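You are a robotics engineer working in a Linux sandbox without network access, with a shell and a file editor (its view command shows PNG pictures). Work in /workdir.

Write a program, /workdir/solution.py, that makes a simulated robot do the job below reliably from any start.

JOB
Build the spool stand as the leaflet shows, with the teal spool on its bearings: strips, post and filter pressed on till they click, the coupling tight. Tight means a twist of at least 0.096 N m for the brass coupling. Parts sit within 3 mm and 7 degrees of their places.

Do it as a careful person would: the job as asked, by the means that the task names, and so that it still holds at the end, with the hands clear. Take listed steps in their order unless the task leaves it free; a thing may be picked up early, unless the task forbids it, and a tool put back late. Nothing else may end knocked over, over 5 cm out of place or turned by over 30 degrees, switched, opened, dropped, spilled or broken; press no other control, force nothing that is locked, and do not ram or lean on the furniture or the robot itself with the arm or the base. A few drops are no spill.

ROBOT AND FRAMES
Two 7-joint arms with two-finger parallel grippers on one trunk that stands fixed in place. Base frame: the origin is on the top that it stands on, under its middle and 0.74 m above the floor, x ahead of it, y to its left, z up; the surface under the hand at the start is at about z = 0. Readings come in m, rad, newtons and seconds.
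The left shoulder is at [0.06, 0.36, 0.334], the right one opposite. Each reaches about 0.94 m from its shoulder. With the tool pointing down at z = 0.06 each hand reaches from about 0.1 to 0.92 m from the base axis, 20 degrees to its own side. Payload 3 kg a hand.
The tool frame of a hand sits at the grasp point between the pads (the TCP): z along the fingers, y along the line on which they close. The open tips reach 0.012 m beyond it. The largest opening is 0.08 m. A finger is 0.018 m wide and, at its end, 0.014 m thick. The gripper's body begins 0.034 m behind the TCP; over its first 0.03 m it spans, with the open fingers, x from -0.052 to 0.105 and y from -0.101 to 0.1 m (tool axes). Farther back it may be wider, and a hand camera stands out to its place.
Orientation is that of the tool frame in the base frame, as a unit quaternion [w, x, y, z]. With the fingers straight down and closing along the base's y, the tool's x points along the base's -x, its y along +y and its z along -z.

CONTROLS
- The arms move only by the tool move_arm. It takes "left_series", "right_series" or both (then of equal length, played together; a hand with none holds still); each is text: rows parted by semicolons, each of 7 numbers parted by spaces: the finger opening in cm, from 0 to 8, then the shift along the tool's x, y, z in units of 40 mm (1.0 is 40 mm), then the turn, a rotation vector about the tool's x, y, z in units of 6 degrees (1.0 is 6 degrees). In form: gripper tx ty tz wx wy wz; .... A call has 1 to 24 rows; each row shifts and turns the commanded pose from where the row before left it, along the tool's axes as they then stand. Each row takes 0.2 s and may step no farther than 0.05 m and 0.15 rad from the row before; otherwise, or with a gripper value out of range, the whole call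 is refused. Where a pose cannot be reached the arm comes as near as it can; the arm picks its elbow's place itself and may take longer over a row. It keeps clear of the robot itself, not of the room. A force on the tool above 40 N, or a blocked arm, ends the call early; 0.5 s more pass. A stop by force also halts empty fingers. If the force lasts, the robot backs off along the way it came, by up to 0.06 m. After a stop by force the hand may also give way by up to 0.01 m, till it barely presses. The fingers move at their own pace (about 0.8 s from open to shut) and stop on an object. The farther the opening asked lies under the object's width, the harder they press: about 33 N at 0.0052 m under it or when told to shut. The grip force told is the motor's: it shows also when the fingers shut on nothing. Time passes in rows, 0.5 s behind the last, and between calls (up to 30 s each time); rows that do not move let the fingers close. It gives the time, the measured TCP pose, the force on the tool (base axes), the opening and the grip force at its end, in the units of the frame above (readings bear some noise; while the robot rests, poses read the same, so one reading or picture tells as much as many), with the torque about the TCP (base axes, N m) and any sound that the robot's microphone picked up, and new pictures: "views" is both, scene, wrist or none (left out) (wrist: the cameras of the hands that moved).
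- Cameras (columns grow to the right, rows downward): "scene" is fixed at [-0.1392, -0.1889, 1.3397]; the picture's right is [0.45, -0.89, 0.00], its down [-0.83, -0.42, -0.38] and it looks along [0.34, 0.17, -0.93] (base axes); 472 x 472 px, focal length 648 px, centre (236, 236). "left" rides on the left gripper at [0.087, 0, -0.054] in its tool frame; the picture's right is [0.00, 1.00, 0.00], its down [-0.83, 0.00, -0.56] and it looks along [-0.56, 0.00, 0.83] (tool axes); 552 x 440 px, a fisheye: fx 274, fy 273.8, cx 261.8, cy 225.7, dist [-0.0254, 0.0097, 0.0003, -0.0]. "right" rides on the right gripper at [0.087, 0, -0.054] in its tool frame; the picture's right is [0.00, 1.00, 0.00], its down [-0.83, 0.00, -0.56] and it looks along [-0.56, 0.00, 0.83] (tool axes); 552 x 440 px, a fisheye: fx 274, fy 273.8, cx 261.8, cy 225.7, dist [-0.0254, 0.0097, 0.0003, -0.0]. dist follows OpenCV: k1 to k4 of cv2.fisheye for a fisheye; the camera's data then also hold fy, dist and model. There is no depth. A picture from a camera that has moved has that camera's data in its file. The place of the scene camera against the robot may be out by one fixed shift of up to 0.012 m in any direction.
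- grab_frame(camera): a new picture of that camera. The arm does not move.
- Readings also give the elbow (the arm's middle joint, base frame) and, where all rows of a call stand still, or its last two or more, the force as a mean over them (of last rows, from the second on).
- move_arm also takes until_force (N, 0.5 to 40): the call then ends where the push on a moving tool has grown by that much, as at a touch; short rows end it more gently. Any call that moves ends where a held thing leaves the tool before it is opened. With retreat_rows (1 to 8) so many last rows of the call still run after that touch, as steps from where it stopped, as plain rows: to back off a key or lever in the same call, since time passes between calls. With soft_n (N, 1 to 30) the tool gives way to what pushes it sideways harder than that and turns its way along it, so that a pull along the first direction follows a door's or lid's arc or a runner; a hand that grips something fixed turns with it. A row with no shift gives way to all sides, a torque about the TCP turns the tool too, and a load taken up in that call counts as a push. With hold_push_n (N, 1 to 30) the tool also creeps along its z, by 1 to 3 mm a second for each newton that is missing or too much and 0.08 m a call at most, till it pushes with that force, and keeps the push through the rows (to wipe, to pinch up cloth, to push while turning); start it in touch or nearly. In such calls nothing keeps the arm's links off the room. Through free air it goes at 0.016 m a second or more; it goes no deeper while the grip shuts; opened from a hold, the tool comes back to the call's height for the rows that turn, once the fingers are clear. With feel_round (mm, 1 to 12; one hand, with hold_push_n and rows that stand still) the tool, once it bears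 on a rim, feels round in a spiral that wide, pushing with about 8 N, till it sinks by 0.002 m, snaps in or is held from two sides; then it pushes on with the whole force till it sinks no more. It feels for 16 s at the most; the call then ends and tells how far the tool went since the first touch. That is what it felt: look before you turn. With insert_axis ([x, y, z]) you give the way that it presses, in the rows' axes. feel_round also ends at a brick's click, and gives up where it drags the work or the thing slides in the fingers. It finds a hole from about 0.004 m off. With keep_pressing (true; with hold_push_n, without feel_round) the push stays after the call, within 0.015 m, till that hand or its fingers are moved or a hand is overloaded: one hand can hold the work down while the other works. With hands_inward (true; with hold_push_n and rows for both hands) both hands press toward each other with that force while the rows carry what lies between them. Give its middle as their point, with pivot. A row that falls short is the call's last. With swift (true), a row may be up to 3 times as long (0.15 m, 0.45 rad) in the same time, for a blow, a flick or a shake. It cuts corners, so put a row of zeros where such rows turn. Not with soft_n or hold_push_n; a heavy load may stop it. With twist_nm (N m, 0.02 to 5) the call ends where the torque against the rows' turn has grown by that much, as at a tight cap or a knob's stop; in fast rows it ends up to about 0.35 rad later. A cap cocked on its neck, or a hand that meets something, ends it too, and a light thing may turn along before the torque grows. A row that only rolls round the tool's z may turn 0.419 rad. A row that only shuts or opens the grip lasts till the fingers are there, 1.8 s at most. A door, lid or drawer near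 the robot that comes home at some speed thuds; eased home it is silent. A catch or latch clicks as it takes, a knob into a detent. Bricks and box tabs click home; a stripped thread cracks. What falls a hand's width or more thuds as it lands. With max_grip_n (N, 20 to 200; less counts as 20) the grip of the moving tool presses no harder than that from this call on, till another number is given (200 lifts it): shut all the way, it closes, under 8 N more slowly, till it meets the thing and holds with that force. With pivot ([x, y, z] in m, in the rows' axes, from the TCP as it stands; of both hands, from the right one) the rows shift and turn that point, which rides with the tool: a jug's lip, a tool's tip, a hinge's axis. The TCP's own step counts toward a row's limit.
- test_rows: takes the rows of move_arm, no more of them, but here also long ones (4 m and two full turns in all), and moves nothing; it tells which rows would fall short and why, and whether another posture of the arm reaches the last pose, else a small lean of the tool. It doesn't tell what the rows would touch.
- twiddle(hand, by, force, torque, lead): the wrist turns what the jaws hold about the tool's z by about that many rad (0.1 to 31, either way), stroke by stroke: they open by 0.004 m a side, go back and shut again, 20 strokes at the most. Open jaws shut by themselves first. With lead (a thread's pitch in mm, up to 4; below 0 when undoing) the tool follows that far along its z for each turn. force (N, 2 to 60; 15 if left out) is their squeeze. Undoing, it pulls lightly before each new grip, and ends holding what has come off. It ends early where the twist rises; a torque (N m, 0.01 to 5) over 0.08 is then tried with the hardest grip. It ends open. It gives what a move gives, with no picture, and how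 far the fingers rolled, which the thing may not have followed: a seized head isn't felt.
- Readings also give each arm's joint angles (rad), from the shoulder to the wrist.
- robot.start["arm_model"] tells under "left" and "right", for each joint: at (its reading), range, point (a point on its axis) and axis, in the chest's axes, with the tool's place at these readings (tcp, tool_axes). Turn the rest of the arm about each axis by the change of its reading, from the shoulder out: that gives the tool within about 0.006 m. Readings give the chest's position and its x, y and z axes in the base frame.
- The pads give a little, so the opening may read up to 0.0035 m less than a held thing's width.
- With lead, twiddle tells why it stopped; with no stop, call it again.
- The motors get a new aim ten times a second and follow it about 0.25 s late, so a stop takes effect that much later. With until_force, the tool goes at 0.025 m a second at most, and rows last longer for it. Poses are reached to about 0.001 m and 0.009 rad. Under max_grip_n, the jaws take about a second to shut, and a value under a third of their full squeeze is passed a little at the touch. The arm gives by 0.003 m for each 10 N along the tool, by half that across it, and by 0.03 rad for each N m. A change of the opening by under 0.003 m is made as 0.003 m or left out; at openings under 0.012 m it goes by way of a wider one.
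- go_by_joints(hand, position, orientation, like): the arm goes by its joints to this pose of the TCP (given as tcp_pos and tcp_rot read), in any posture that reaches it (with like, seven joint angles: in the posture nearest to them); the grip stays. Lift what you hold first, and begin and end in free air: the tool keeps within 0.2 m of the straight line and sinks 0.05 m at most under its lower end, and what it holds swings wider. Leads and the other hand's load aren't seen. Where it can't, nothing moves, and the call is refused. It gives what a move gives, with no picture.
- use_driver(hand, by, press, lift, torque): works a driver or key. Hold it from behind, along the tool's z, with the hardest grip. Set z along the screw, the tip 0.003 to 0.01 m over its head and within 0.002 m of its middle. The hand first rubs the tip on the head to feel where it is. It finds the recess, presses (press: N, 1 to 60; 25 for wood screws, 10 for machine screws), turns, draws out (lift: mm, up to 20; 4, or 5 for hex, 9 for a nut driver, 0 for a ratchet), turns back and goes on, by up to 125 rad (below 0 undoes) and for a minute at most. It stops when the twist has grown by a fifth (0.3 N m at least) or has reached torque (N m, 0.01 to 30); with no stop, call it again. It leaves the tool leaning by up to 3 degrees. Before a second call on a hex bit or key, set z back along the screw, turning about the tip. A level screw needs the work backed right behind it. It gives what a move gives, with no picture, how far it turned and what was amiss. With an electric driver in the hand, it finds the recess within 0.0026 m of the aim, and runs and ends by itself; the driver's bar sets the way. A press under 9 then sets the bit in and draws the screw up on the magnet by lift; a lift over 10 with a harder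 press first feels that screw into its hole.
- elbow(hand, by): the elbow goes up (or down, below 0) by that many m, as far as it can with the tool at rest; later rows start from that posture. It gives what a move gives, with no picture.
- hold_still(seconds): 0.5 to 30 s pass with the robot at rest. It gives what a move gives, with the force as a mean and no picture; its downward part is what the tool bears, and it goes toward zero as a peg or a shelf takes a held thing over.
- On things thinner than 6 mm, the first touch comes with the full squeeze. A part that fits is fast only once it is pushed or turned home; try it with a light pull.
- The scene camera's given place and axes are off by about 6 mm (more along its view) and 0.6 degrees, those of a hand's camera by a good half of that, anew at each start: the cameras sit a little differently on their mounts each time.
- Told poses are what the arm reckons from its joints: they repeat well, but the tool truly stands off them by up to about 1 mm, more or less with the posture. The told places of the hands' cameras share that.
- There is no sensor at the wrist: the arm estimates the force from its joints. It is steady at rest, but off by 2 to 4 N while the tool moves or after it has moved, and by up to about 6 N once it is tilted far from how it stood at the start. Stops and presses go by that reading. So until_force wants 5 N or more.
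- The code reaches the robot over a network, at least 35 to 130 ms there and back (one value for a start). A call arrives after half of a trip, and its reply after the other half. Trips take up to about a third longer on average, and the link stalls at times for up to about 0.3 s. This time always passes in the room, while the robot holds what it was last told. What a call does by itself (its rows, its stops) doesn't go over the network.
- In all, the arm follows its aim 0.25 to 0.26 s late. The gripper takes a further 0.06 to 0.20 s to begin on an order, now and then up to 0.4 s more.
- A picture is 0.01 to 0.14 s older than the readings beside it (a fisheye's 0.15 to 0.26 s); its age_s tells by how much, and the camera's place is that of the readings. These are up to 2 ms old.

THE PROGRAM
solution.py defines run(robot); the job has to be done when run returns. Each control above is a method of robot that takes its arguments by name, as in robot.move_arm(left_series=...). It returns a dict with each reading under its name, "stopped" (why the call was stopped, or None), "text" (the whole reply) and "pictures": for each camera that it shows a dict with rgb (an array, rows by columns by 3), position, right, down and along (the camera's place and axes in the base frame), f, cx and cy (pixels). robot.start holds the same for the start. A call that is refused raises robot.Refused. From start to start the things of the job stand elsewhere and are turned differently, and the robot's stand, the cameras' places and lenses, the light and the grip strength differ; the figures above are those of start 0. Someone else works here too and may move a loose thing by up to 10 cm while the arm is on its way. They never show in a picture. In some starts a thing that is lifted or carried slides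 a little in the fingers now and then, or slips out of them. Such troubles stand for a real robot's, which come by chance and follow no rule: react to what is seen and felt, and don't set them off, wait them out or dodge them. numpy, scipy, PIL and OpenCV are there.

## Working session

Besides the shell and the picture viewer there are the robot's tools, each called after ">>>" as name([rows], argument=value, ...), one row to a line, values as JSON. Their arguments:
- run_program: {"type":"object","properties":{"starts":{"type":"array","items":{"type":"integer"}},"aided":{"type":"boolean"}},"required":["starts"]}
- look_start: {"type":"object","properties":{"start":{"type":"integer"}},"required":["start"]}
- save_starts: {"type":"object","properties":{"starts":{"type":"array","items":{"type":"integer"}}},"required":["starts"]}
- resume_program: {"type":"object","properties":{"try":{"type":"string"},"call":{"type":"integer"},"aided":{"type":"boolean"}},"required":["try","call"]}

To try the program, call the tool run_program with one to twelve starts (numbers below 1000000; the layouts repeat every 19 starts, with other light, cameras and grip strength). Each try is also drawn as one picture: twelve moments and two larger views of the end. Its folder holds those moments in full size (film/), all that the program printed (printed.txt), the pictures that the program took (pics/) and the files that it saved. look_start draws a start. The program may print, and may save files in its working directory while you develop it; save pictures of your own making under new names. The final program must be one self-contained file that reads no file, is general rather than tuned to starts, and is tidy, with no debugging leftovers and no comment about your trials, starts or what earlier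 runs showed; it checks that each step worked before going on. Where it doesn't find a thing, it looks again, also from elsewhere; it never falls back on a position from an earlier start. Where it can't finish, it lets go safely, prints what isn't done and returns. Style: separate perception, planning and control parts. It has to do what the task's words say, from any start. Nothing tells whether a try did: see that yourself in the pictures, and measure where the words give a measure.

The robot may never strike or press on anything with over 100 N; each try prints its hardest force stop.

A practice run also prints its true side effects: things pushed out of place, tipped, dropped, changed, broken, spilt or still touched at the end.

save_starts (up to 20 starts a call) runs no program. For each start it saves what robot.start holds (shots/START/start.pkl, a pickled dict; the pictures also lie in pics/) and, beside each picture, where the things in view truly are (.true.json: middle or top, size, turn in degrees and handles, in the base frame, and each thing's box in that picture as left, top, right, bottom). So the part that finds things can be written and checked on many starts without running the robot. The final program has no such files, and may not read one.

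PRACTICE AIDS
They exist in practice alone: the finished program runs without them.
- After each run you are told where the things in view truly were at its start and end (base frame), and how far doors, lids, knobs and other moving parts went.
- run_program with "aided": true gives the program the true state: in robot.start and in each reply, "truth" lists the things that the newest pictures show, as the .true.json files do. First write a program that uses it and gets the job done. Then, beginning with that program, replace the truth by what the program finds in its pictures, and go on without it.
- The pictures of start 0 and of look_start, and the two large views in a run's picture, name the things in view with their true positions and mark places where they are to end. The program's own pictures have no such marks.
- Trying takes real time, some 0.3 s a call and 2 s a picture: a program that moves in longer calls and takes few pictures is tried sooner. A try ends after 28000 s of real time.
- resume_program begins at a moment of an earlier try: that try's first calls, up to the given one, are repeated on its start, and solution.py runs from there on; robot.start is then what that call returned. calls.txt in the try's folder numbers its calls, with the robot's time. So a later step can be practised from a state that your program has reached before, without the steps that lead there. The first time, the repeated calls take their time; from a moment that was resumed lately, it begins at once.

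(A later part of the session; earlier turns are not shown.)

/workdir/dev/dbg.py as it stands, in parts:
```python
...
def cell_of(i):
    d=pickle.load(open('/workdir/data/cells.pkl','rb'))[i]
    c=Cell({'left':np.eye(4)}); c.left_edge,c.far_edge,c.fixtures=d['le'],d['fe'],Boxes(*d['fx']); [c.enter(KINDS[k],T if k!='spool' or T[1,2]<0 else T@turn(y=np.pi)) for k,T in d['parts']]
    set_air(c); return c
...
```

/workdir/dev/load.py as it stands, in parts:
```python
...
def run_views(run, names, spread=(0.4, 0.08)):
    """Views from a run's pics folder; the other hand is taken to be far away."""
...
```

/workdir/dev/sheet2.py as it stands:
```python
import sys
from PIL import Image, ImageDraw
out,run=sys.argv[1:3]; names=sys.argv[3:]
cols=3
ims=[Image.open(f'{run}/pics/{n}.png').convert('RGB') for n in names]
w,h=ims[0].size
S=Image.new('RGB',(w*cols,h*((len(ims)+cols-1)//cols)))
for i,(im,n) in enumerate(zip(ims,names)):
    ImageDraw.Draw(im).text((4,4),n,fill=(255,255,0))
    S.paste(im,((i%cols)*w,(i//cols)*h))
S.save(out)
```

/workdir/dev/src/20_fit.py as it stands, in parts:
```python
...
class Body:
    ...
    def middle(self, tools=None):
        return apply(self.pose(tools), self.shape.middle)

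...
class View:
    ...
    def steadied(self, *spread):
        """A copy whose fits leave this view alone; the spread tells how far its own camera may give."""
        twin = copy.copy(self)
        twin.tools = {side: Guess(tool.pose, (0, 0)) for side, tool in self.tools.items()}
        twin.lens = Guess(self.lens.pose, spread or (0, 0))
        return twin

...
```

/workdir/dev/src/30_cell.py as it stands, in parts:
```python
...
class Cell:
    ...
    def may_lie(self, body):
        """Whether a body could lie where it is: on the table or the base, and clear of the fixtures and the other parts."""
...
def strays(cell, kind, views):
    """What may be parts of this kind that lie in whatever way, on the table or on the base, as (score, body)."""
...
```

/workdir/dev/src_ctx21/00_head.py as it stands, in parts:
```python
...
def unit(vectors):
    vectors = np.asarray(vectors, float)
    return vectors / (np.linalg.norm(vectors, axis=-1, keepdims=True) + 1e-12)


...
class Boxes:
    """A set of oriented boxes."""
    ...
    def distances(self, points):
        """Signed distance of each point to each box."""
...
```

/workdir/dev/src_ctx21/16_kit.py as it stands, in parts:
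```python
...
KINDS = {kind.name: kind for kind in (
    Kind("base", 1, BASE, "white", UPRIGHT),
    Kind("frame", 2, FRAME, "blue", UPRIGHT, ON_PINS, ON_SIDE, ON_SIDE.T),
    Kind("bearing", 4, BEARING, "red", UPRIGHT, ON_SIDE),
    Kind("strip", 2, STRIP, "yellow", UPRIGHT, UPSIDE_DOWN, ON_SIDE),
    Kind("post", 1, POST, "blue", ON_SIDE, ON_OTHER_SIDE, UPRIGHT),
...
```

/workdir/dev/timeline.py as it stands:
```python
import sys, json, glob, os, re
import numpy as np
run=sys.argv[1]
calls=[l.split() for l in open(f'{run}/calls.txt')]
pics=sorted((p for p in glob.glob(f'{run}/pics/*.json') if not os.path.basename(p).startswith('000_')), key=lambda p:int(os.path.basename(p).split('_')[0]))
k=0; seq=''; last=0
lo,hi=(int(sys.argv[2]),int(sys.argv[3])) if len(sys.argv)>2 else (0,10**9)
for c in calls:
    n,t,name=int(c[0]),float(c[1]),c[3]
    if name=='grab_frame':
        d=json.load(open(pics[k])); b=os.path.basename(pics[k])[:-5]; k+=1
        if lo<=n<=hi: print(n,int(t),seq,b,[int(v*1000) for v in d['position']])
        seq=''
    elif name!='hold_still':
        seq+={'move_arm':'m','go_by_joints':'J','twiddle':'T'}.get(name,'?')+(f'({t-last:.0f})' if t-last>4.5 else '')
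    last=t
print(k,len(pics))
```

```bash
cd /workdir; cmp solution.py dev/final_v5.py && echo same_as_v5; cat dev/src/68_survey.py
```

```text
same_as_v5
# ======================================================================================
# Control: looking round
# ======================================================================================

def survey(crew):
    """Pictures of the whole table from above, two with each hand; after a trouble, from other places."""
    def overhead(side, y):
        x, z, tilt = (0.4, 0.32, 30 * DEG) + crew.rng.uniform(-1, 1, 3) * (0.04, 0.025, 6 * DEG) * min(crew.troubles, 1)
        crew.arms[side].reach(shift(x, y, z) @ DOWN @ turn(y=tilt), step=0.04)
        return crew.look(side)[0]

    left, right = max(0.33, crew.arms["left"].pose[1, 3]), crew.arms["right"].pose[1, 3]
    views = [overhead("right", right - 0.03), overhead("left", max(left - 0.22, right + 0.27)), overhead("left", left)]
    return views + [overhead("right", min(right + 0.18, left - 0.3))]


def look_from_round(crew, side, target, distances, rounds):
    """Views of the target by one hand, one for each round's slants, from directions that differ."""
    views = []
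    for slants in rounds:
        def penalty(tool):
            return 8 * tool[2, 3] + sum(3 * max(0, 1.6 - apart(tool, view.tools[side].pose)[1]) for view in views)

        if crew.go_and_look(side, target, distances, slants, penalty):
            views += crew.look(side)
    return views


def calibrate(crew, views):
    """Finds how each camera sits on its hand, by looking at the base from several sides; gives all views."""
    cell = crew.cell
    for side in SIDES:
        views = views + look_from_round(crew, side, cell.base.middle(), (0.15, 0.2, 0.27), ((5, 20), (35, 45), (25, 40)))
    fit(views, [cell.base], cell.parts, (20, 14, 8, 4))
    if agreement(fit(views, cell.lying("base", "frame", "strip"), cell.parts), cell.base) < 0.7:
        raise Trouble("the pictures of the base do not agree")
    for lens in crew.lenses.values():
        lens.prior, lens.spread = lens.pose, lens.spread * 1e-4
    return views


def take_stock(crew):
    """Finds the room's walls and the parts of the kit."""
    first = crew.look(*SIDES)
    views = survey(crew)
    furnish(crew.cell, views, first)
    for name in ("frame", "strip"):
        find_loose(crew.cell, KINDS[name], views)
    views = calibrate(crew, views)
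    refit_spool(crew.cell, views)
    for name in ("post", "bearing", "filter", "coupling"):
        find_loose(crew.cell, KINDS[name], views)
    if crew.cell.missing():
        review(crew)


def start_over(crew):
    for side in SIDES:
        crew.go(crew.route().to(side, crew.homes[side]))
    crew.forget()


def lookers(crew, place):
    """The hands in the order in which they are sent to look at a place: an empty one first, and else the nearer."""
    return sorted(SIDES, key=lambda side: (bool(crew.cell.held_by(side)), -place[1] * crew.kinematics[side].shoulder[1]))


def look_at(crew, place):
    """Views of a place on the table from several sides, by an empty hand if one gets there."""
    cell = crew.cell
    distances = (0.33, 0.38) if KINDS["spool"] in cell.missing() else (0.18, 0.23, 0.28, 0.34)
    rounds = [(5, 20, 35)] + ([(45, 35)] * 3 if KINDS["bearing"] in cell.missing() else [(25, 40)] * 2)     # a bearing may be on its rim
    for side in lookers(crew, place):
        views = look_from_round(crew, side, place, distances, rounds)
        if views:
            break
    return views


def review(crew):
    """Looks again at the base and wherever something went amiss, and goes on over the table while a part is missing."""
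    cell, seen = crew.cell, []
    cell.hints.insert(0, cell.base.middle())
    rows = np.arange(cell.left_edge - 0.14, cell.open_air[0, 1] - 0.25, -0.22)
    grid = sorted((np.array([x, y, 0]) for x in (0.4, 0.17, 0.62) for y in rows), key=lambda spot: -np.linalg.norm(spot - cell.hints[-1]))
    while cell.hints or grid and cell.missing():
        place = (cell.hints or grid).pop()
        if all(np.linalg.norm((place - other)[:2]) > 0.07 for other in seen):
            seen.append(place)
            revise(cell, look_at(crew, place), place)


def flank_views(crew, frame):
    """Views of a frame's outer face, by one hand after the other."""
    def penalty(tool):
        return -12 * unit((tool @ LENS)[:3, 3] - target) @ outward

    cell, target, outward = crew.cell, apply(frame.pose(), (0, 0, RIB_TOP * MM)), frame.pose()[:3, 2]
    for side in lookers(crew, target + 0.15 * outward):
        if crew.go_and_look(side, target, (0.15, 0.19, 0.24), (45, 55, 65), penalty):
            views = crew.sight([side], [cell.base.doubt(*LYING), *cell.landmarks()], side)
            yield [view.steadied(0.7, 0.1) for view in views]


def check_bearings(crew, frame):
    """Looks whether the bearings of a frame without its strip are still on their pins."""
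    cell, gone = crew.cell, []
    bearings = [part for part in cell.parts if part.carrier is frame]
    for views in itertools.accumulate(flank_views(crew, frame)):
        scores = [seek_on_seat(cell, views, bearing)[0] for bearing in bearings]
        gone = [bearing for bearing, score in zip(bearings, scores) if score is not None and score < 0.4]
        if not gone and None not in scores:
            break
    for bearing in gone:
        cell.lose(bearing, bearing.middle())
    if gone:
        raise Trouble("a bearing has come off its pin")
```

View /workdir/runs/097_start207/film.png

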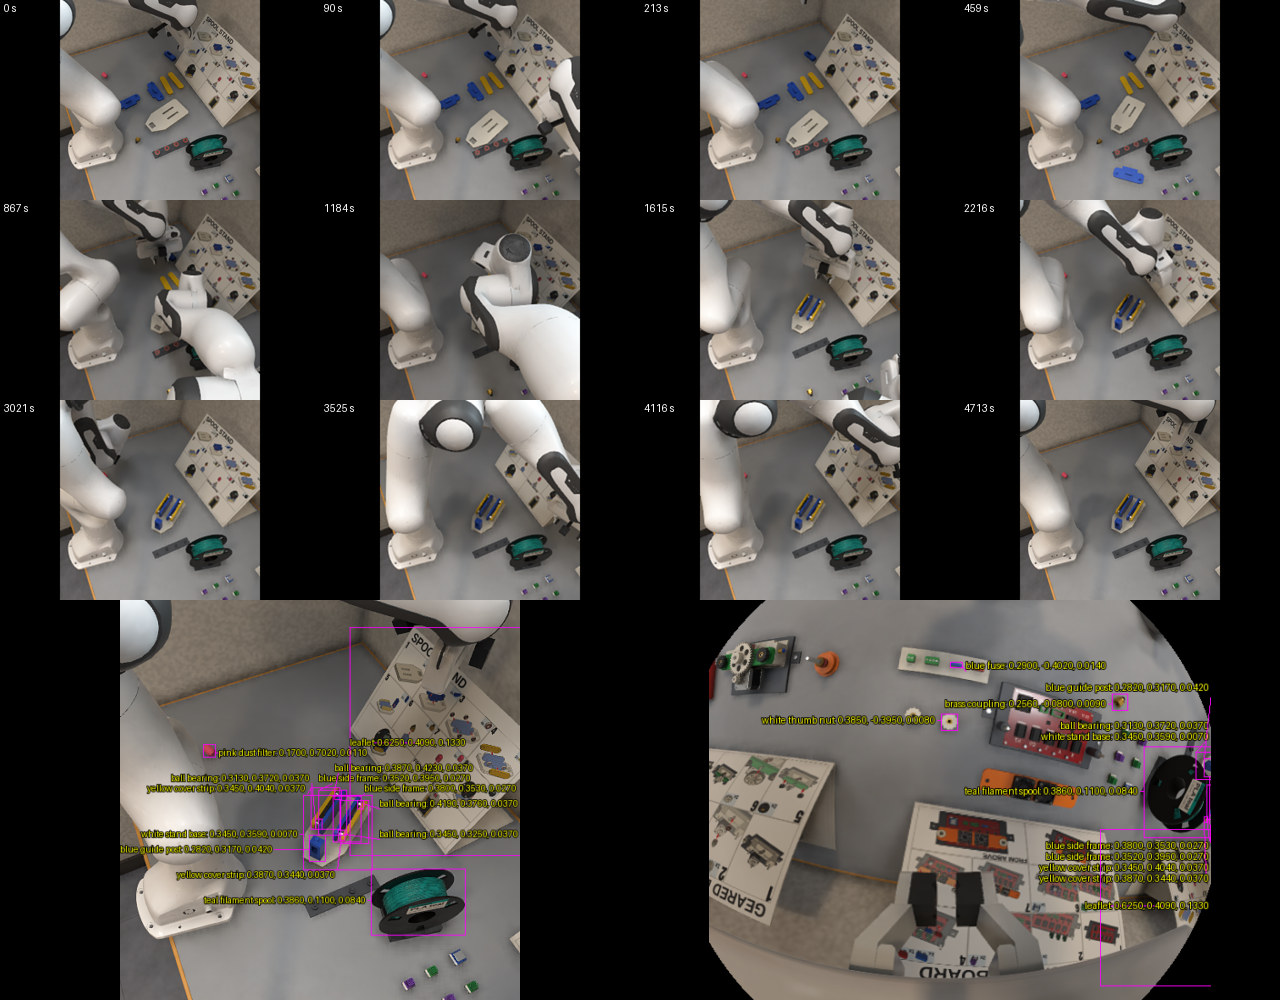

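```bash
cd /workdir && python3 dev/timeline.py runs/097_start207 1100 1750 | cut -c1-110 | head -150; sed -n 170,330p dev/src/30_cell.py
```

```text
1104 1479 mJmm 1287_left [504, 788, 133]
1107 1481 m 1301_left [226, -132, 132]
1113 1488 mmmm 1309_left [178, 66, 133]
1123 1504 mmJmJJmm 1312_left [178, 66, 93]
1124 1504  1318_left [178, 67, 132]
1127 1507 m 1331_left [374, 310, 152]
1128 1507  1332_right [460, 101, 276]
1135 1515 mmmmm 1335_left [374, 310, 152]
1136 1515  1336_right [456, 119, 254]
1148 1535 mJJJJJmJJm 1344_left [398, 352, 179]
1149 1535  1345_right [450, 136, 233]
1152 1538 m 1357_left [328, 595, 234]
1153 1538  1358_right [323, 248, 187]
1158 1543 mJm 1361_left [328, 595, 234]
1159 1543  1362_right [328, 243, 144]
1171 1561 mmmmmmmm(6)mm 1374_left [328, 595, 234]
1172 1561  1375_right [328, 244, 178]
1184 1580 mmmmmmm(6)mmm 1388_right [287, 50, 132]
1185 1580  1391_right [288, 52, 92]
1214 1625 mmmmmmm(6)mmmmmmmmmmJJJJJJJJmm 1397_right [288, 53, 132]
1217 1628 m 1406_left [274, 107, 167]
1223 1635 mmmm 1412_left [167, 53, 161]
1237 1654 mJJJJJmmmmmm 1421_left [264, -60, 137]
1245 1665 mJJJmm 1430_left [449, 360, 152]
1248 1667 m 1435_left [268, 360, 168]
1254 1674 mmmm 1440_left [377, 537, 219]
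1267 1694 mmJJJJmJJmm 1446_left [160, 191, 168]
1268 1694  1453_left [229, 30, 136]
1271 1696 m 1459_left [62, 91, 136]
1272 1696  1467_left [467, 245, 186]
1279 1705 mmmmm 1474_left [539, 13, 212]
1280 1705  1482_left [231, 68, 212]
1292 1724 JJJJJJmJJm 1489_left [390, 350, 258]
1293 1724  1494_left [280, 159, 258]
1296 1727 m 1500_left [469, 185, 227]
1297 1727  1505_left [548, 4, 306]
1309 1741 mmmmmmmmmm 1511_left [596, 273, 305]
1310 1741  1517_left [468, 405, 227]
1323 1759 mmJJJJJJJmm 1521_left [453, 209, 258]
1326 1761 m 1527_left [511, 540, 258]
1332 1768 mmmm 1533_left [160, 551, 228]
1341 1783 JJmJJJm 1537_left [229, 670, 136]
1346 1790 JJm 1542_left [260, 495, 136]
1355 1806 JJJJJJJ 1547_left [382, 468, 145]
1364 1828 J(13)JJJJJm 1551_left [291, 609, 136]
1369 1837 JJm 1556_left [458, 670, 136]
1374 1844 JJm 1561_left [468, 624, 227]
1380 1855 J(5)JJm 1567_left [511, 379, 258]
1387 1864 JJJJJ 1574_left [589, 747, 212]
1393 1871 JJJm 1581_left [189, 891, 145]
1401 1882 mJJJJm 1587_left [55, 790, 135]
1407 1889 JJJm 1592_left [228, 688, 136]
1415 1902 mJJJJm 1598_left [419, 687, 146]
1422 1919 m(8)JJJm 1602_left [285, 790, 136]
1427 1924 JJm 1608_left [459, 890, 136]
1433 1936 J(6)JJm 1615_left [652, 843, 168]
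1438 1942 JJm 1621_left [511, 830, 136]
1444 1951 JJJm 1625_left [601, 675, 136]
1450 1963 J(5)JJm 1632_left [334, 455, 146]
1454 1968 Jm 1646_left [330, 365, 184]
1460 1977 JJJm 1651_left [455, 319, 143]
1465 2002 J(21)Jm 1656_left [457, 549, 265]
1469 2008 JJ 1660_left [390, 350, 258]
1474 2015 JJJ 1665_left [280, 160, 258]
1479 2023 JJm 1671_left [480, 636, 146]
1483 2028 Jm 1676_left [312, 644, 136]
1488 2035 JJm 1680_left [343, 469, 136]
1493 2042 JJm 1685_left [398, 113, 178]
1499 2050 mJJm 1691_left [369, 308, 213]
1506 2060 JJJJm 1696_left [582, 131, 212]
1513 2087 J(20)JJJm 1703_left [469, 405, 227]
1519 2095 JJJm 1709_left [596, 208, 307]
1524 2102 JJm 1715_left [595, 493, 306]
1529 2110 mJm 1721_left [162, 556, 178]
1533 2115 Jm 1725_left [190, 684, 136]
1539 2124 JJJm 1731_left [280, 530, 136]
1546 2132 mJJJm 1738_left [119, 41, 146]
1552 2141 JJJm 1745_left [285, 34, 174]
1556 2147 Jm 1752_left [229, 231, 136]
1563 2159 mmJJJ 1765_left [469, 514, 228]
1577 2177 mmmmmmmmmmJm 1772_left [589, 747, 212]
1582 2186 JJm 1778_left [595, 427, 306]
1587 2192 mJm 1783_left [468, 74, 227]
1591 2203 J(10)m 1788_left [596, 273, 306]
1596 2209 JJm 1794_left [595, -12, 307]
1601 2219 J(5)JJ 1801_left [419, 687, 146]
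1606 2227 JJm 1805_left [284, 790, 136]
1610 2232 Jm 1809_left [414, 866, 161]
1615 2239 mJm 1817_left [118, 879, 145]
1621 2247 JJJm 1821_left [112, 689, 136]
1626 2254 mJm 1826_left [287, 789, 136]
1633 2265 mJJJm 1834_left [679, 768, 167]
1639 2273 JJJm 1839_left [562, 689, 136]
1645 2282 JJJm 1843_left [532, 864, 136]
1651 2304 J(14)JJm 1850_left [336, 457, 146]
1655 2309 JJ 1864_left [330, 359, 185]
1661 2320 JJJJ 1869_left [456, 399, 143]
1668 2332 JJJJJ 1874_left [385, 293, 168]
1674 2340 JJJm 1882_left [338, 209, 258]
1681 2350 JJJJm 1887_left [338, 491, 258]
1694 2371 m(5)JJJJJJJJJm 1892_left [321, 637, 145]
1701 2381 mJJJm 1896_left [342, 469, 136]
1707 2390 JJJm 1899_left [473, 543, 162]
1712 2415 J(21)Jm 1904_left [398, 113, 178]
1717 2422 JJm 1910_left [474, 259, 175]
1723 2431 JJJm 1916_left [570, 68, 212]
1730 2443 JJJJm 1922_left [154, 564, 178]
1734 2449 Jm 1926_left [229, 670, 136]
1738 2454 Jm 1931_left [260, 494, 135]
1745 2465 mJJJm 1939_left [469, 405, 227]
1749 2471 Jm 1945_left [595, 207, 306]
    cell.enter(KINDS["base"], base.pose())
    cell.enter(KINDS["spool"], label_first(views, spool))


def label_first(views, spool):
    """The spool's pose with its axis towards its label."""
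    return spool.pose() @ turn(y=np.pi * (label_side(views, spool) < 0))


def refit_spool(cell, views):
    """Corrects the places of the spool and its chock, once the cameras are calibrated."""
    spool = cell.lying("spool")[0]
    fit([view.steadied(0.7, 0.1) for view in views], [spool], cell.parts, (10, 7, 4, 2.5, 2))
    cell.stands[spool] = STANDS["spool"].moved(spool.pose())


def find_loose(cell, kind, views):
    """Enters the missing parts of this kind that the views show lying in their usual way."""
    for score, body in find(kind, views, cell.standing()):
        if score > 0.3 and kind in cell.missing() and cell.may_lie(body):
            cell.enter(kind, body.pose())


def strays(cell, kind, views):
    """What may be parts of this kind that lie in whatever way, on the table or on the base, as (score, body)."""
    if kind.name == "spool":
        return [find_spool(views, rest) for rest in kind.rests]
    rests = kind.rests + [shift(z=BASE_TOP * MM) @ kind.resting(attitude) for attitude in kind.attitudes]
    found = [(score, body) for score, body in find(kind, views, cell.standing(), rests) if cell.may_lie(body)]
    if not found or found[0][0] < 0.88:
        found += find(kind, views, cell.standing(), [kind.resting(turn(x=k * np.pi / 6)) for k in range(12)], leaning=True)
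    return found


def find_strays(cell, kind, views, place):
    """Enters the missing parts that lie near the place; those farther off are noted for a closer look."""
    for score, body in sorted(strays(cell, kind, views), key=lambda one: -one[0]):
        if score > (0.5 if kind.name == "spool" else 0.2) and kind in cell.missing() and cell.may_lie(body):
            if np.linalg.norm((body.middle() - place)[:2]) > 0.08:
                return cell.hints.append(body.middle() * (1, 1, 0))
            pose = label_first(views, body) if kind.name == "spool" else body.pose()
            cell.enter(kind, pose, leans=body.place.spread[3] > DEG or score < 0.45)


def seek_on_seat(cell, views, part):
    """Seeks a part on its seat and on the way there; gives the agreement (None if it is hidden) and how it stands off the seat."""
    seated, found = part.place, []
    for height in np.array([0, 4, 8, 12]) * MM:
        part.place = Guess(shift(z=height) @ seated.prior, (2, 3))
        edges = fit(views, [part], cell.parts)
        part.place.prior = seated.prior
        found += [(agreement(edges, part) - 10 * height, part.place.offset())] * in_sight(edges, part)
        if not found or found[-1][0] > 0.7:
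            break
    part.place = seated
    return max(found, key=lambda one: one[0], default=(None, np.zeros(6)))


def find_on_seat(cell, seat, views):
    """Enters a part that is missing, or was taken to lie just there, if the views show it on its seat; tells whether they do."""
    kind = KINDS[seat.name]
    mistaken = [part for part in cell.lying(kind.name) if np.linalg.norm(part.middle() - apply(seat.at(), kind.shape.middle)) < 0.012]
    if not mistaken and kind not in cell.missing():
        return False
    supposed = cell.with_parts([part for part in cell.parts if part not in mistaken] + [Part(kind, UPRIGHT)])
    supposed.seat(supposed.parts[-1], seat)
    if (seek_on_seat(supposed, views, supposed.parts[-1])[0] or 0) > 0.6:
        cell.parts, cell.fitted = supposed.parts, supposed.fitted
    return seat.step in cell.fitted


def follow_base(cell, views):
    """Corrects the base's place; tells whether the views bear it out."""
    base, group, known = cell.base, [cell.base, *cell.landmarks()], cell.base.pose()

    def match(pose):
        base.hand_to(None, pose, *LYING)
        return agreement(track(views, group, cell.parts, {base: NUDGED}), base, 100), base.pose()

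    matches = [match(known)]
    if matches[0][0] < 0.65:
        matches += [match(body.pose()) for _, body in find(KINDS["base"], views)[:2]]
    score, pose = max(matches, key=lambda one: one[0])
    base.hand_to(None, pose if score > 0.5 else known, *LYING)
    return score > 0.55


def has_gone(cell, part, views):
    if part.carrier:
        score, _ = seek_on_seat(cell, views, part)
        return score is not None and score < 0.2
    edges = fit(views, [part.doubt(*part.spread)], cell.parts, (5, 3, 2))
    return in_sight(edges, part, 24) and agreement(edges, part) < (0.7 if part.spread is LEANING else 0.45)


def revise(cell, views, place):
    """Brings the cell up to date by views of a place: where the base is, which parts are gone, and which turn up."""
    def near(part, distance):
        return part in cell.parts and np.linalg.norm((part.middle() - place)[:2]) < distance

    views = [view.steadied(0.7, 0.1) for view in views]
    stand_seen = near(cell.base, 0.1) and follow_base(cell, views)
    for part in cell.standing():
        if near(part, 0.13) and (stand_seen or not part.carrier) and cell.may_have_gone(part) and has_gone(cell, part, views):
            cell.lose(part, part.middle())
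    for step in STEPS if stand_seen else ():
        if step not in cell.fitted and not find_on_seat(cell, seat_of(cell, step), views):
            break
    for kind in cell.missing():
        find_strays(cell, kind, views, place)

Traceback (most recent call last):
  File "/workdir/dev/timeline.py", line 11, in <module>
    d=json.load(open(pics[k])); b=os.path.basename(pics[k])[:-5]; k+=1
                     ~~~~^^^
IndexError: list index out of range
```

```bash
cd /workdir && export OMP_NUM_THREADS=1 OPENBLAS_NUM_THREADS=1; grep -n "fixtures" dev/src/*.py | cut -c1-170
cat > dev/t_other.py <<'EOF'
exec(open('/workdir/dev/load.py').read())
import os
run = '097_start207'; target = np.array([0.256, -0.08, 0.0]); rows = []
for f in sorted(glob.glob(f'/workdir/runs/{run}/pics/*t.json'), key=lambda f: int(os.path.basename(f).split('_')[0])):
    j = json.load(open(f)); n = os.path.basename(f)[:-5]; d = target - j['position']
    if int(n.split('_')[0]) > 1430 and np.linalg.norm(d) < 0.3 and unit(d) @ j['along'] > 0.75: rows.append(n)
print(len(rows), rows[:30], flush=True)
cell = cell_of(17); block = Boxes(cell.fixtures.poses[-1:], cell.fixtures.halves[-1:]); print(block.poses[0][:3, 3], block.halves)
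cell.fixtures = Boxes(cell.fixtures.poses[:-1], cell.fixtures.halves[:-1]); cell.parts = [p for p in cell.parts if p.name in ('base', 'spool')]
end = time.time() + 45
for k in range(int(sys.argv[1]) * 2, len(rows) - 1, 4):
    V = [v.steadied(0.7, 0.1) for v in run_views(run, rows[k:k + 2])]
    for name in ('coupling', 'bearing', 'post', 'filter', 'strip', 'frame'):
        out = [(round(s, 2), np.round(b.middle(), 3).tolist()) for s, b in strays(cell, KINDS[name], V) if s > 0.2 and cell.may_lie(b) and block.distances(b.middle()[None]).min() < 0.005]
        if out: print(rows[k:k + 2], name, out[:3], flush=True)
    if time.time() > end: break
EOF
(timeout 100 python3 dev/t_other.py 0 > /tmp/d1.txt 2>&1 & timeout 100 python3 dev/t_other.py 1 > /tmp/d2.txt 2>&1; wait); cat /tmp/d1.txt /tmp/d2.txt
```

```text
dev/src/30_cell.py:41:        self.fixtures = Boxes.spans((100, 1200, -1500, 1500, 0, 190))
dev/src/30_cell.py:128:        return sum(self.stands.values(), CAMERA_POLE + walls + self.fixtures)
dev/src/30_cell.py:134:        """Whether a body could lie where it is: on the table or the base, and clear of the fixtures and the other parts."""
dev/src/30_cell.py:137:        boxes = sum((part.boxes() for part in others), self.fixtures.grown(-6 * MM) + CAMERA_POLE)
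dev/src/30_cell.py:168:    cell.fixtures = LEAFLET.boxes.moved(leaflet.pose()) + other_leaflet + other_things
0 []
[ 0.425 -0.585  0.022] [[0.175 0.615 0.022]]
0 []
[ 0.425 -0.585  0.022] [[0.175 0.615 0.022]]
```

```bash
cd /workdir && export OMP_NUM_THREADS=1 OPENBLAS_NUM_THREADS=1; ls runs/097_start207/pics | wc -l; ls runs/097_start207/pics | sed -E 's/_.*//' | sort -n | uniq | tail -1; python3 - <<'EOF'
import glob,json,os,numpy as np
t=np.array([0.256,-0.08,0]); out=[]
for f in sorted(glob.glob('/workdir/runs/097_start207/pics/*t.json'), key=lambda f:int(os.path.basename(f).split('_')[0])):
    j=json.load(open(f)); d=t-j['position']; n=os.path.basename(f)[:-5]; c=d@j['along']/np.linalg.norm(d)
    if int(n.split('_')[0])>1330 and np.linalg.norm(d)<0.42 and c>0.6: out.append(f"{n}:{np.linalg.norm(d):.2f},{c:.2f}")
print(len(out),' '.join(out))
EOF
grep -n -i -E "thud|sound" runs/097_start207/calls.txt | head; sed -n '1,3p' runs/097_start207/calls.txt
```

```text
1066
3192
24 1388_right:0.19,0.65 1397_right:0.19,0.65 1406_left:0.25,0.72 1412_left:0.23,0.77 1421_left:0.14,0.84 1459_left:0.29,0.60 1474_left:0.37,0.71 1482_left:0.26,0.69 1752_left:0.34,0.68 1916_left:0.41,0.79 1957_left:0.29,0.64 1975_left:0.34,0.61 2201_left:0.30,0.66 2212_left:0.40,0.80 2404_left:0.30,0.83 2419_left:0.40,0.80 2571_left:0.23,0.71 2617_left:0.30,0.66 2789_left:0.41,0.73 2797_left:0.23,0.71 2840_left:0.30,0.66 3038_left:0.37,0.71 3045_left:0.27,0.67 3093_left:0.34,0.62
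1 2.5 s hold_still
2 2.5 s grab_frame
3 2.7 s grab_frame
```

```bash
cd /workdir && python3 dev/sheet2.py /tmp/a.png runs/097_start207 1397_right 1406_left 1412_left 1421_left 2404_left 2571_left 2797_left 3045_left 1482_left
```

```text
(no output)
```

View /tmp/a.png

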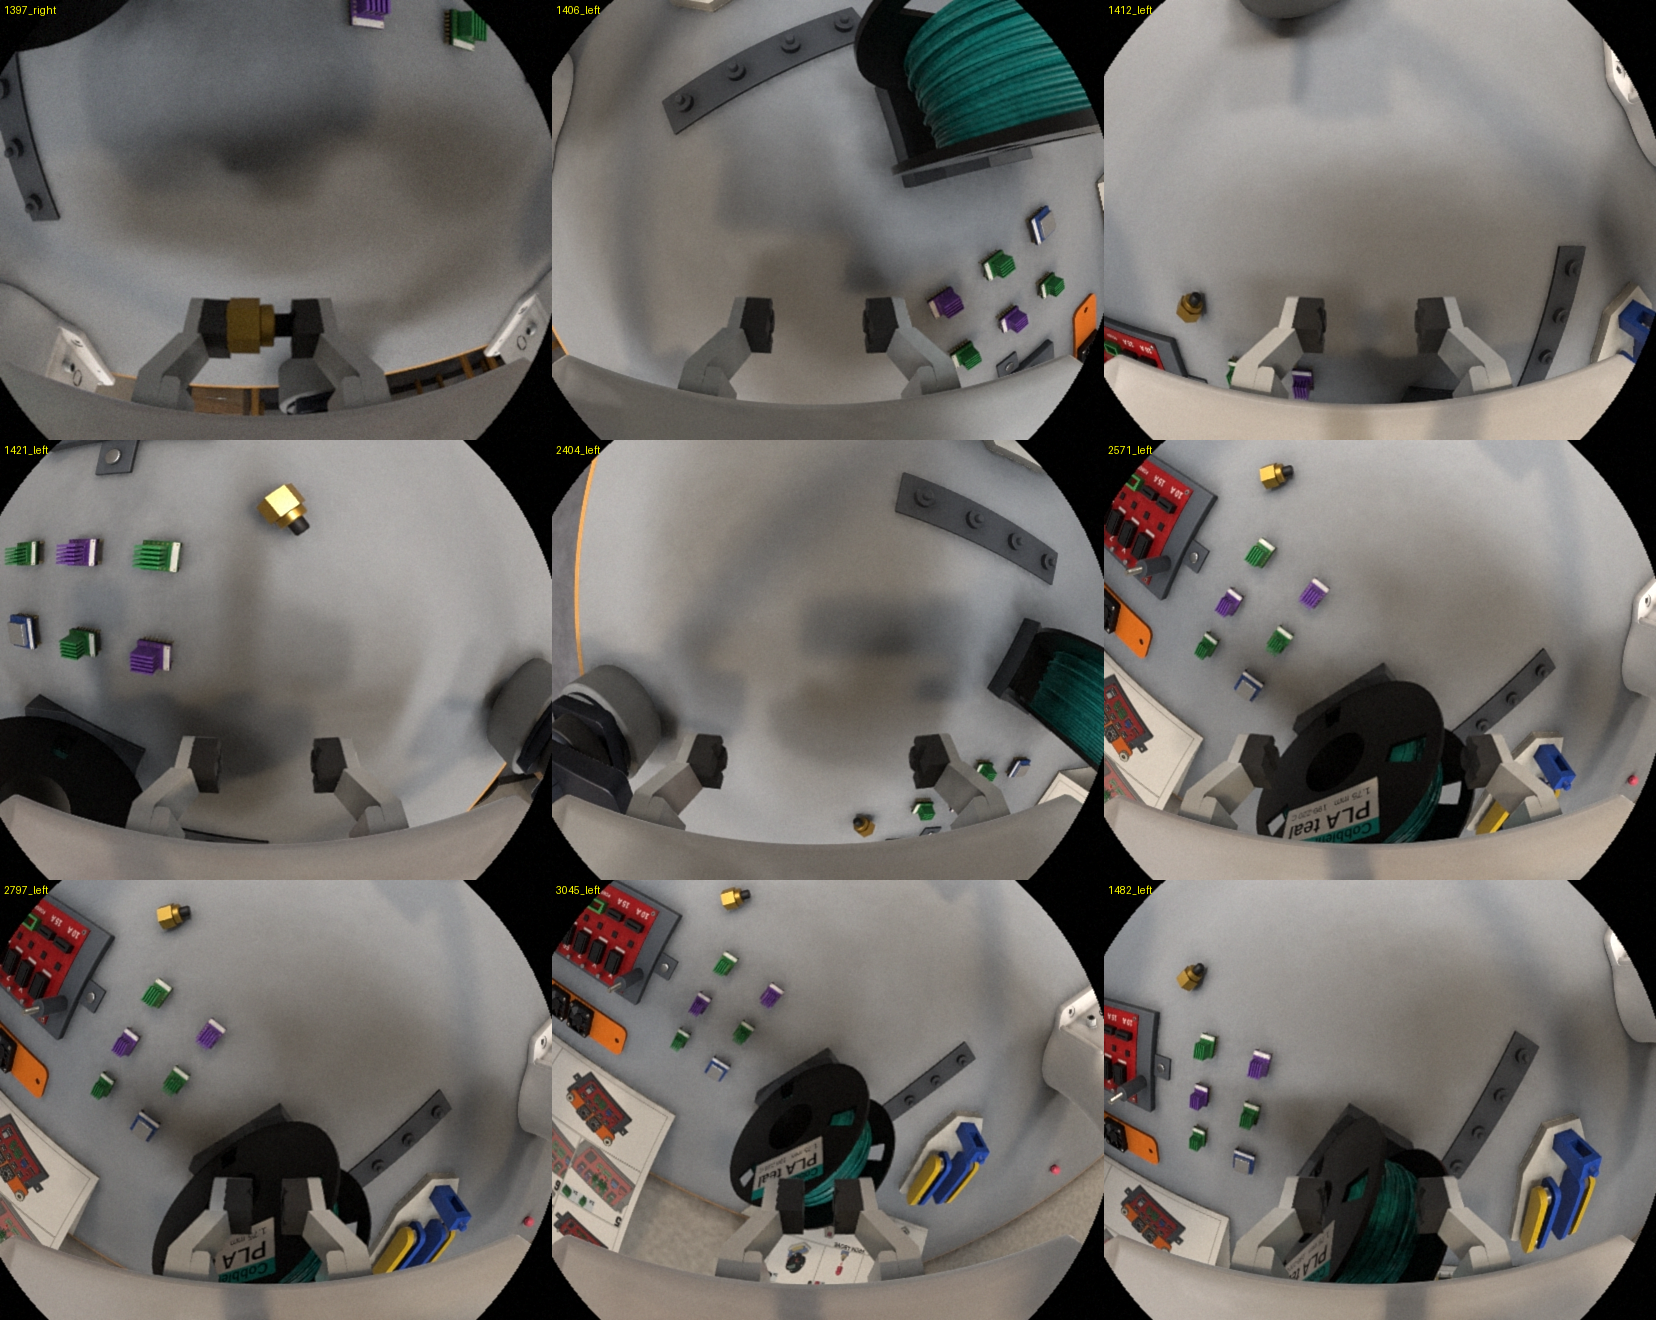

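```bash
cd /workdir && export OMP_NUM_THREADS=1 OPENBLAS_NUM_THREADS=1; python3 - <<'EOF'
s=open('dev/t_other.py').read()
s=s.replace("print(len(rows), rows[:30], flush=True)","rows='1421_left 1412_left 2571_left 2404_left 2797_left 3045_left 1482_left 1474_left 1916_left 2212_left 2419_left 2789_left'.split()")
open('dev/t_other.py','w').write(s)
EOF
(timeout 100 python3 dev/t_other.py 0 > /tmp/d1.txt 2>&1 & timeout 100 python3 dev/t_other.py 1 > /tmp/d2.txt 2>&1; wait); cat /tmp/d1.txt /tmp/d2.txt; grep -n "def forget" -A12 dev/src/65_crew.py; grep -n "def note_troubles" -A8 dev/src/65_crew.py
```

```text
[ 0.425 -0.585  0.022] [[0.175 0.615 0.022]]
['1421_left', '1412_left'] coupling [(np.float64(0.61), [0.255, -0.078, 0.009]), (np.float64(0.46), [0.261, -0.082, 0.009]), (np.float64(0.43), [0.254, -0.075, 0.009])]
['2797_left', '3045_left'] coupling [(np.float64(0.75), [0.257, -0.076, 0.009]), (np.float64(0.74), [0.257, -0.076, 0.009]), (np.float64(0.48), [0.261, -0.08, 0.012])]
['2797_left', '3045_left'] bearing [(np.float64(0.35), [0.479, -0.122, 0.011]), (np.float64(0.35), [0.479, -0.122, 0.011]), (np.float64(0.26), [0.4, -0.135, 0.011])]
['1916_left', '2212_left'] coupling [(np.float64(0.78), [0.256, -0.08, 0.009]), (np.float64(0.58), [0.258, -0.083, 0.012]), (np.float64(0.57), [0.258, -0.083, 0.012])]
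[ 0.425 -0.585  0.022] [[0.175 0.615 0.022]]
['2571_left', '2404_left'] coupling [(np.float64(0.8), [0.256, -0.076, 0.009]), (np.float64(0.5), [0.263, -0.082, 0.009]), (np.float64(0.4), [0.261, -0.078, 0.012])]
['2571_left', '2404_left'] bearing [(np.float64(0.4), [0.401, -0.135, 0.011]), (np.float64(0.4), [0.401, -0.135, 0.011]), (np.float64(0.28), [0.4, -0.135, 0.011])]
['1482_left', '1474_left'] coupling [(np.float64(0.48), [0.256, -0.074, 0.009]), (np.float64(0.47), [0.265, -0.083, 0.009]), (np.float64(0.38), [0.261, -0.078, 0.011])]
['2419_left', '2789_left'] coupling [(np.float64(0.76), [0.257, -0.08, 0.009]), (np.float64(0.57), [0.259, -0.084, 0.012]), (np.float64(0.57), [0.259, -0.084, 0.012])]
24:    def forget(self):
25-        self.lenses = {side: Guess(LENS, (5, 0.6)) for side in SIDES}
26-        self.cell = Cell({side: arm.pose for side, arm in self.arms.items()})
27-
28-    def note_troubles(self, troubles):
29-        """The more often a task has failed, the more readily it is tried in other ways."""
30-        self.troubles = troubles
31-        for side, kinematics in self.kinematics.items():
32-            kinematics.whim, kinematics.taste = 0.7 * troubles, self.rng.normal(size=7)
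33-            kinematics.shunned = kinematics.shunned + [self.arms[side].pose] if troubles > 1 else []
34-
35-    def tools(self, trusted=None):
36-        """Where the hands are told to be; a fit leaves the trusted one there and takes all else from it."""
28:    def note_troubles(self, troubles):
29-        """The more often a task has failed, the more readily it is tried in other ways."""
30-        self.troubles = troubles
31-        for side, kinematics in self.kinematics.items():
32-            kinematics.whim, kinematics.taste = 0.7 * troubles, self.rng.normal(size=7)
33-            kinematics.shunned = kinematics.shunned + [self.arms[side].pose] if troubles > 1 else []
34-
35-    def tools(self, trusted=None):
36-        """Where the hands are told to be; a fit leaves the trusted one there and takes all else from it."""
```

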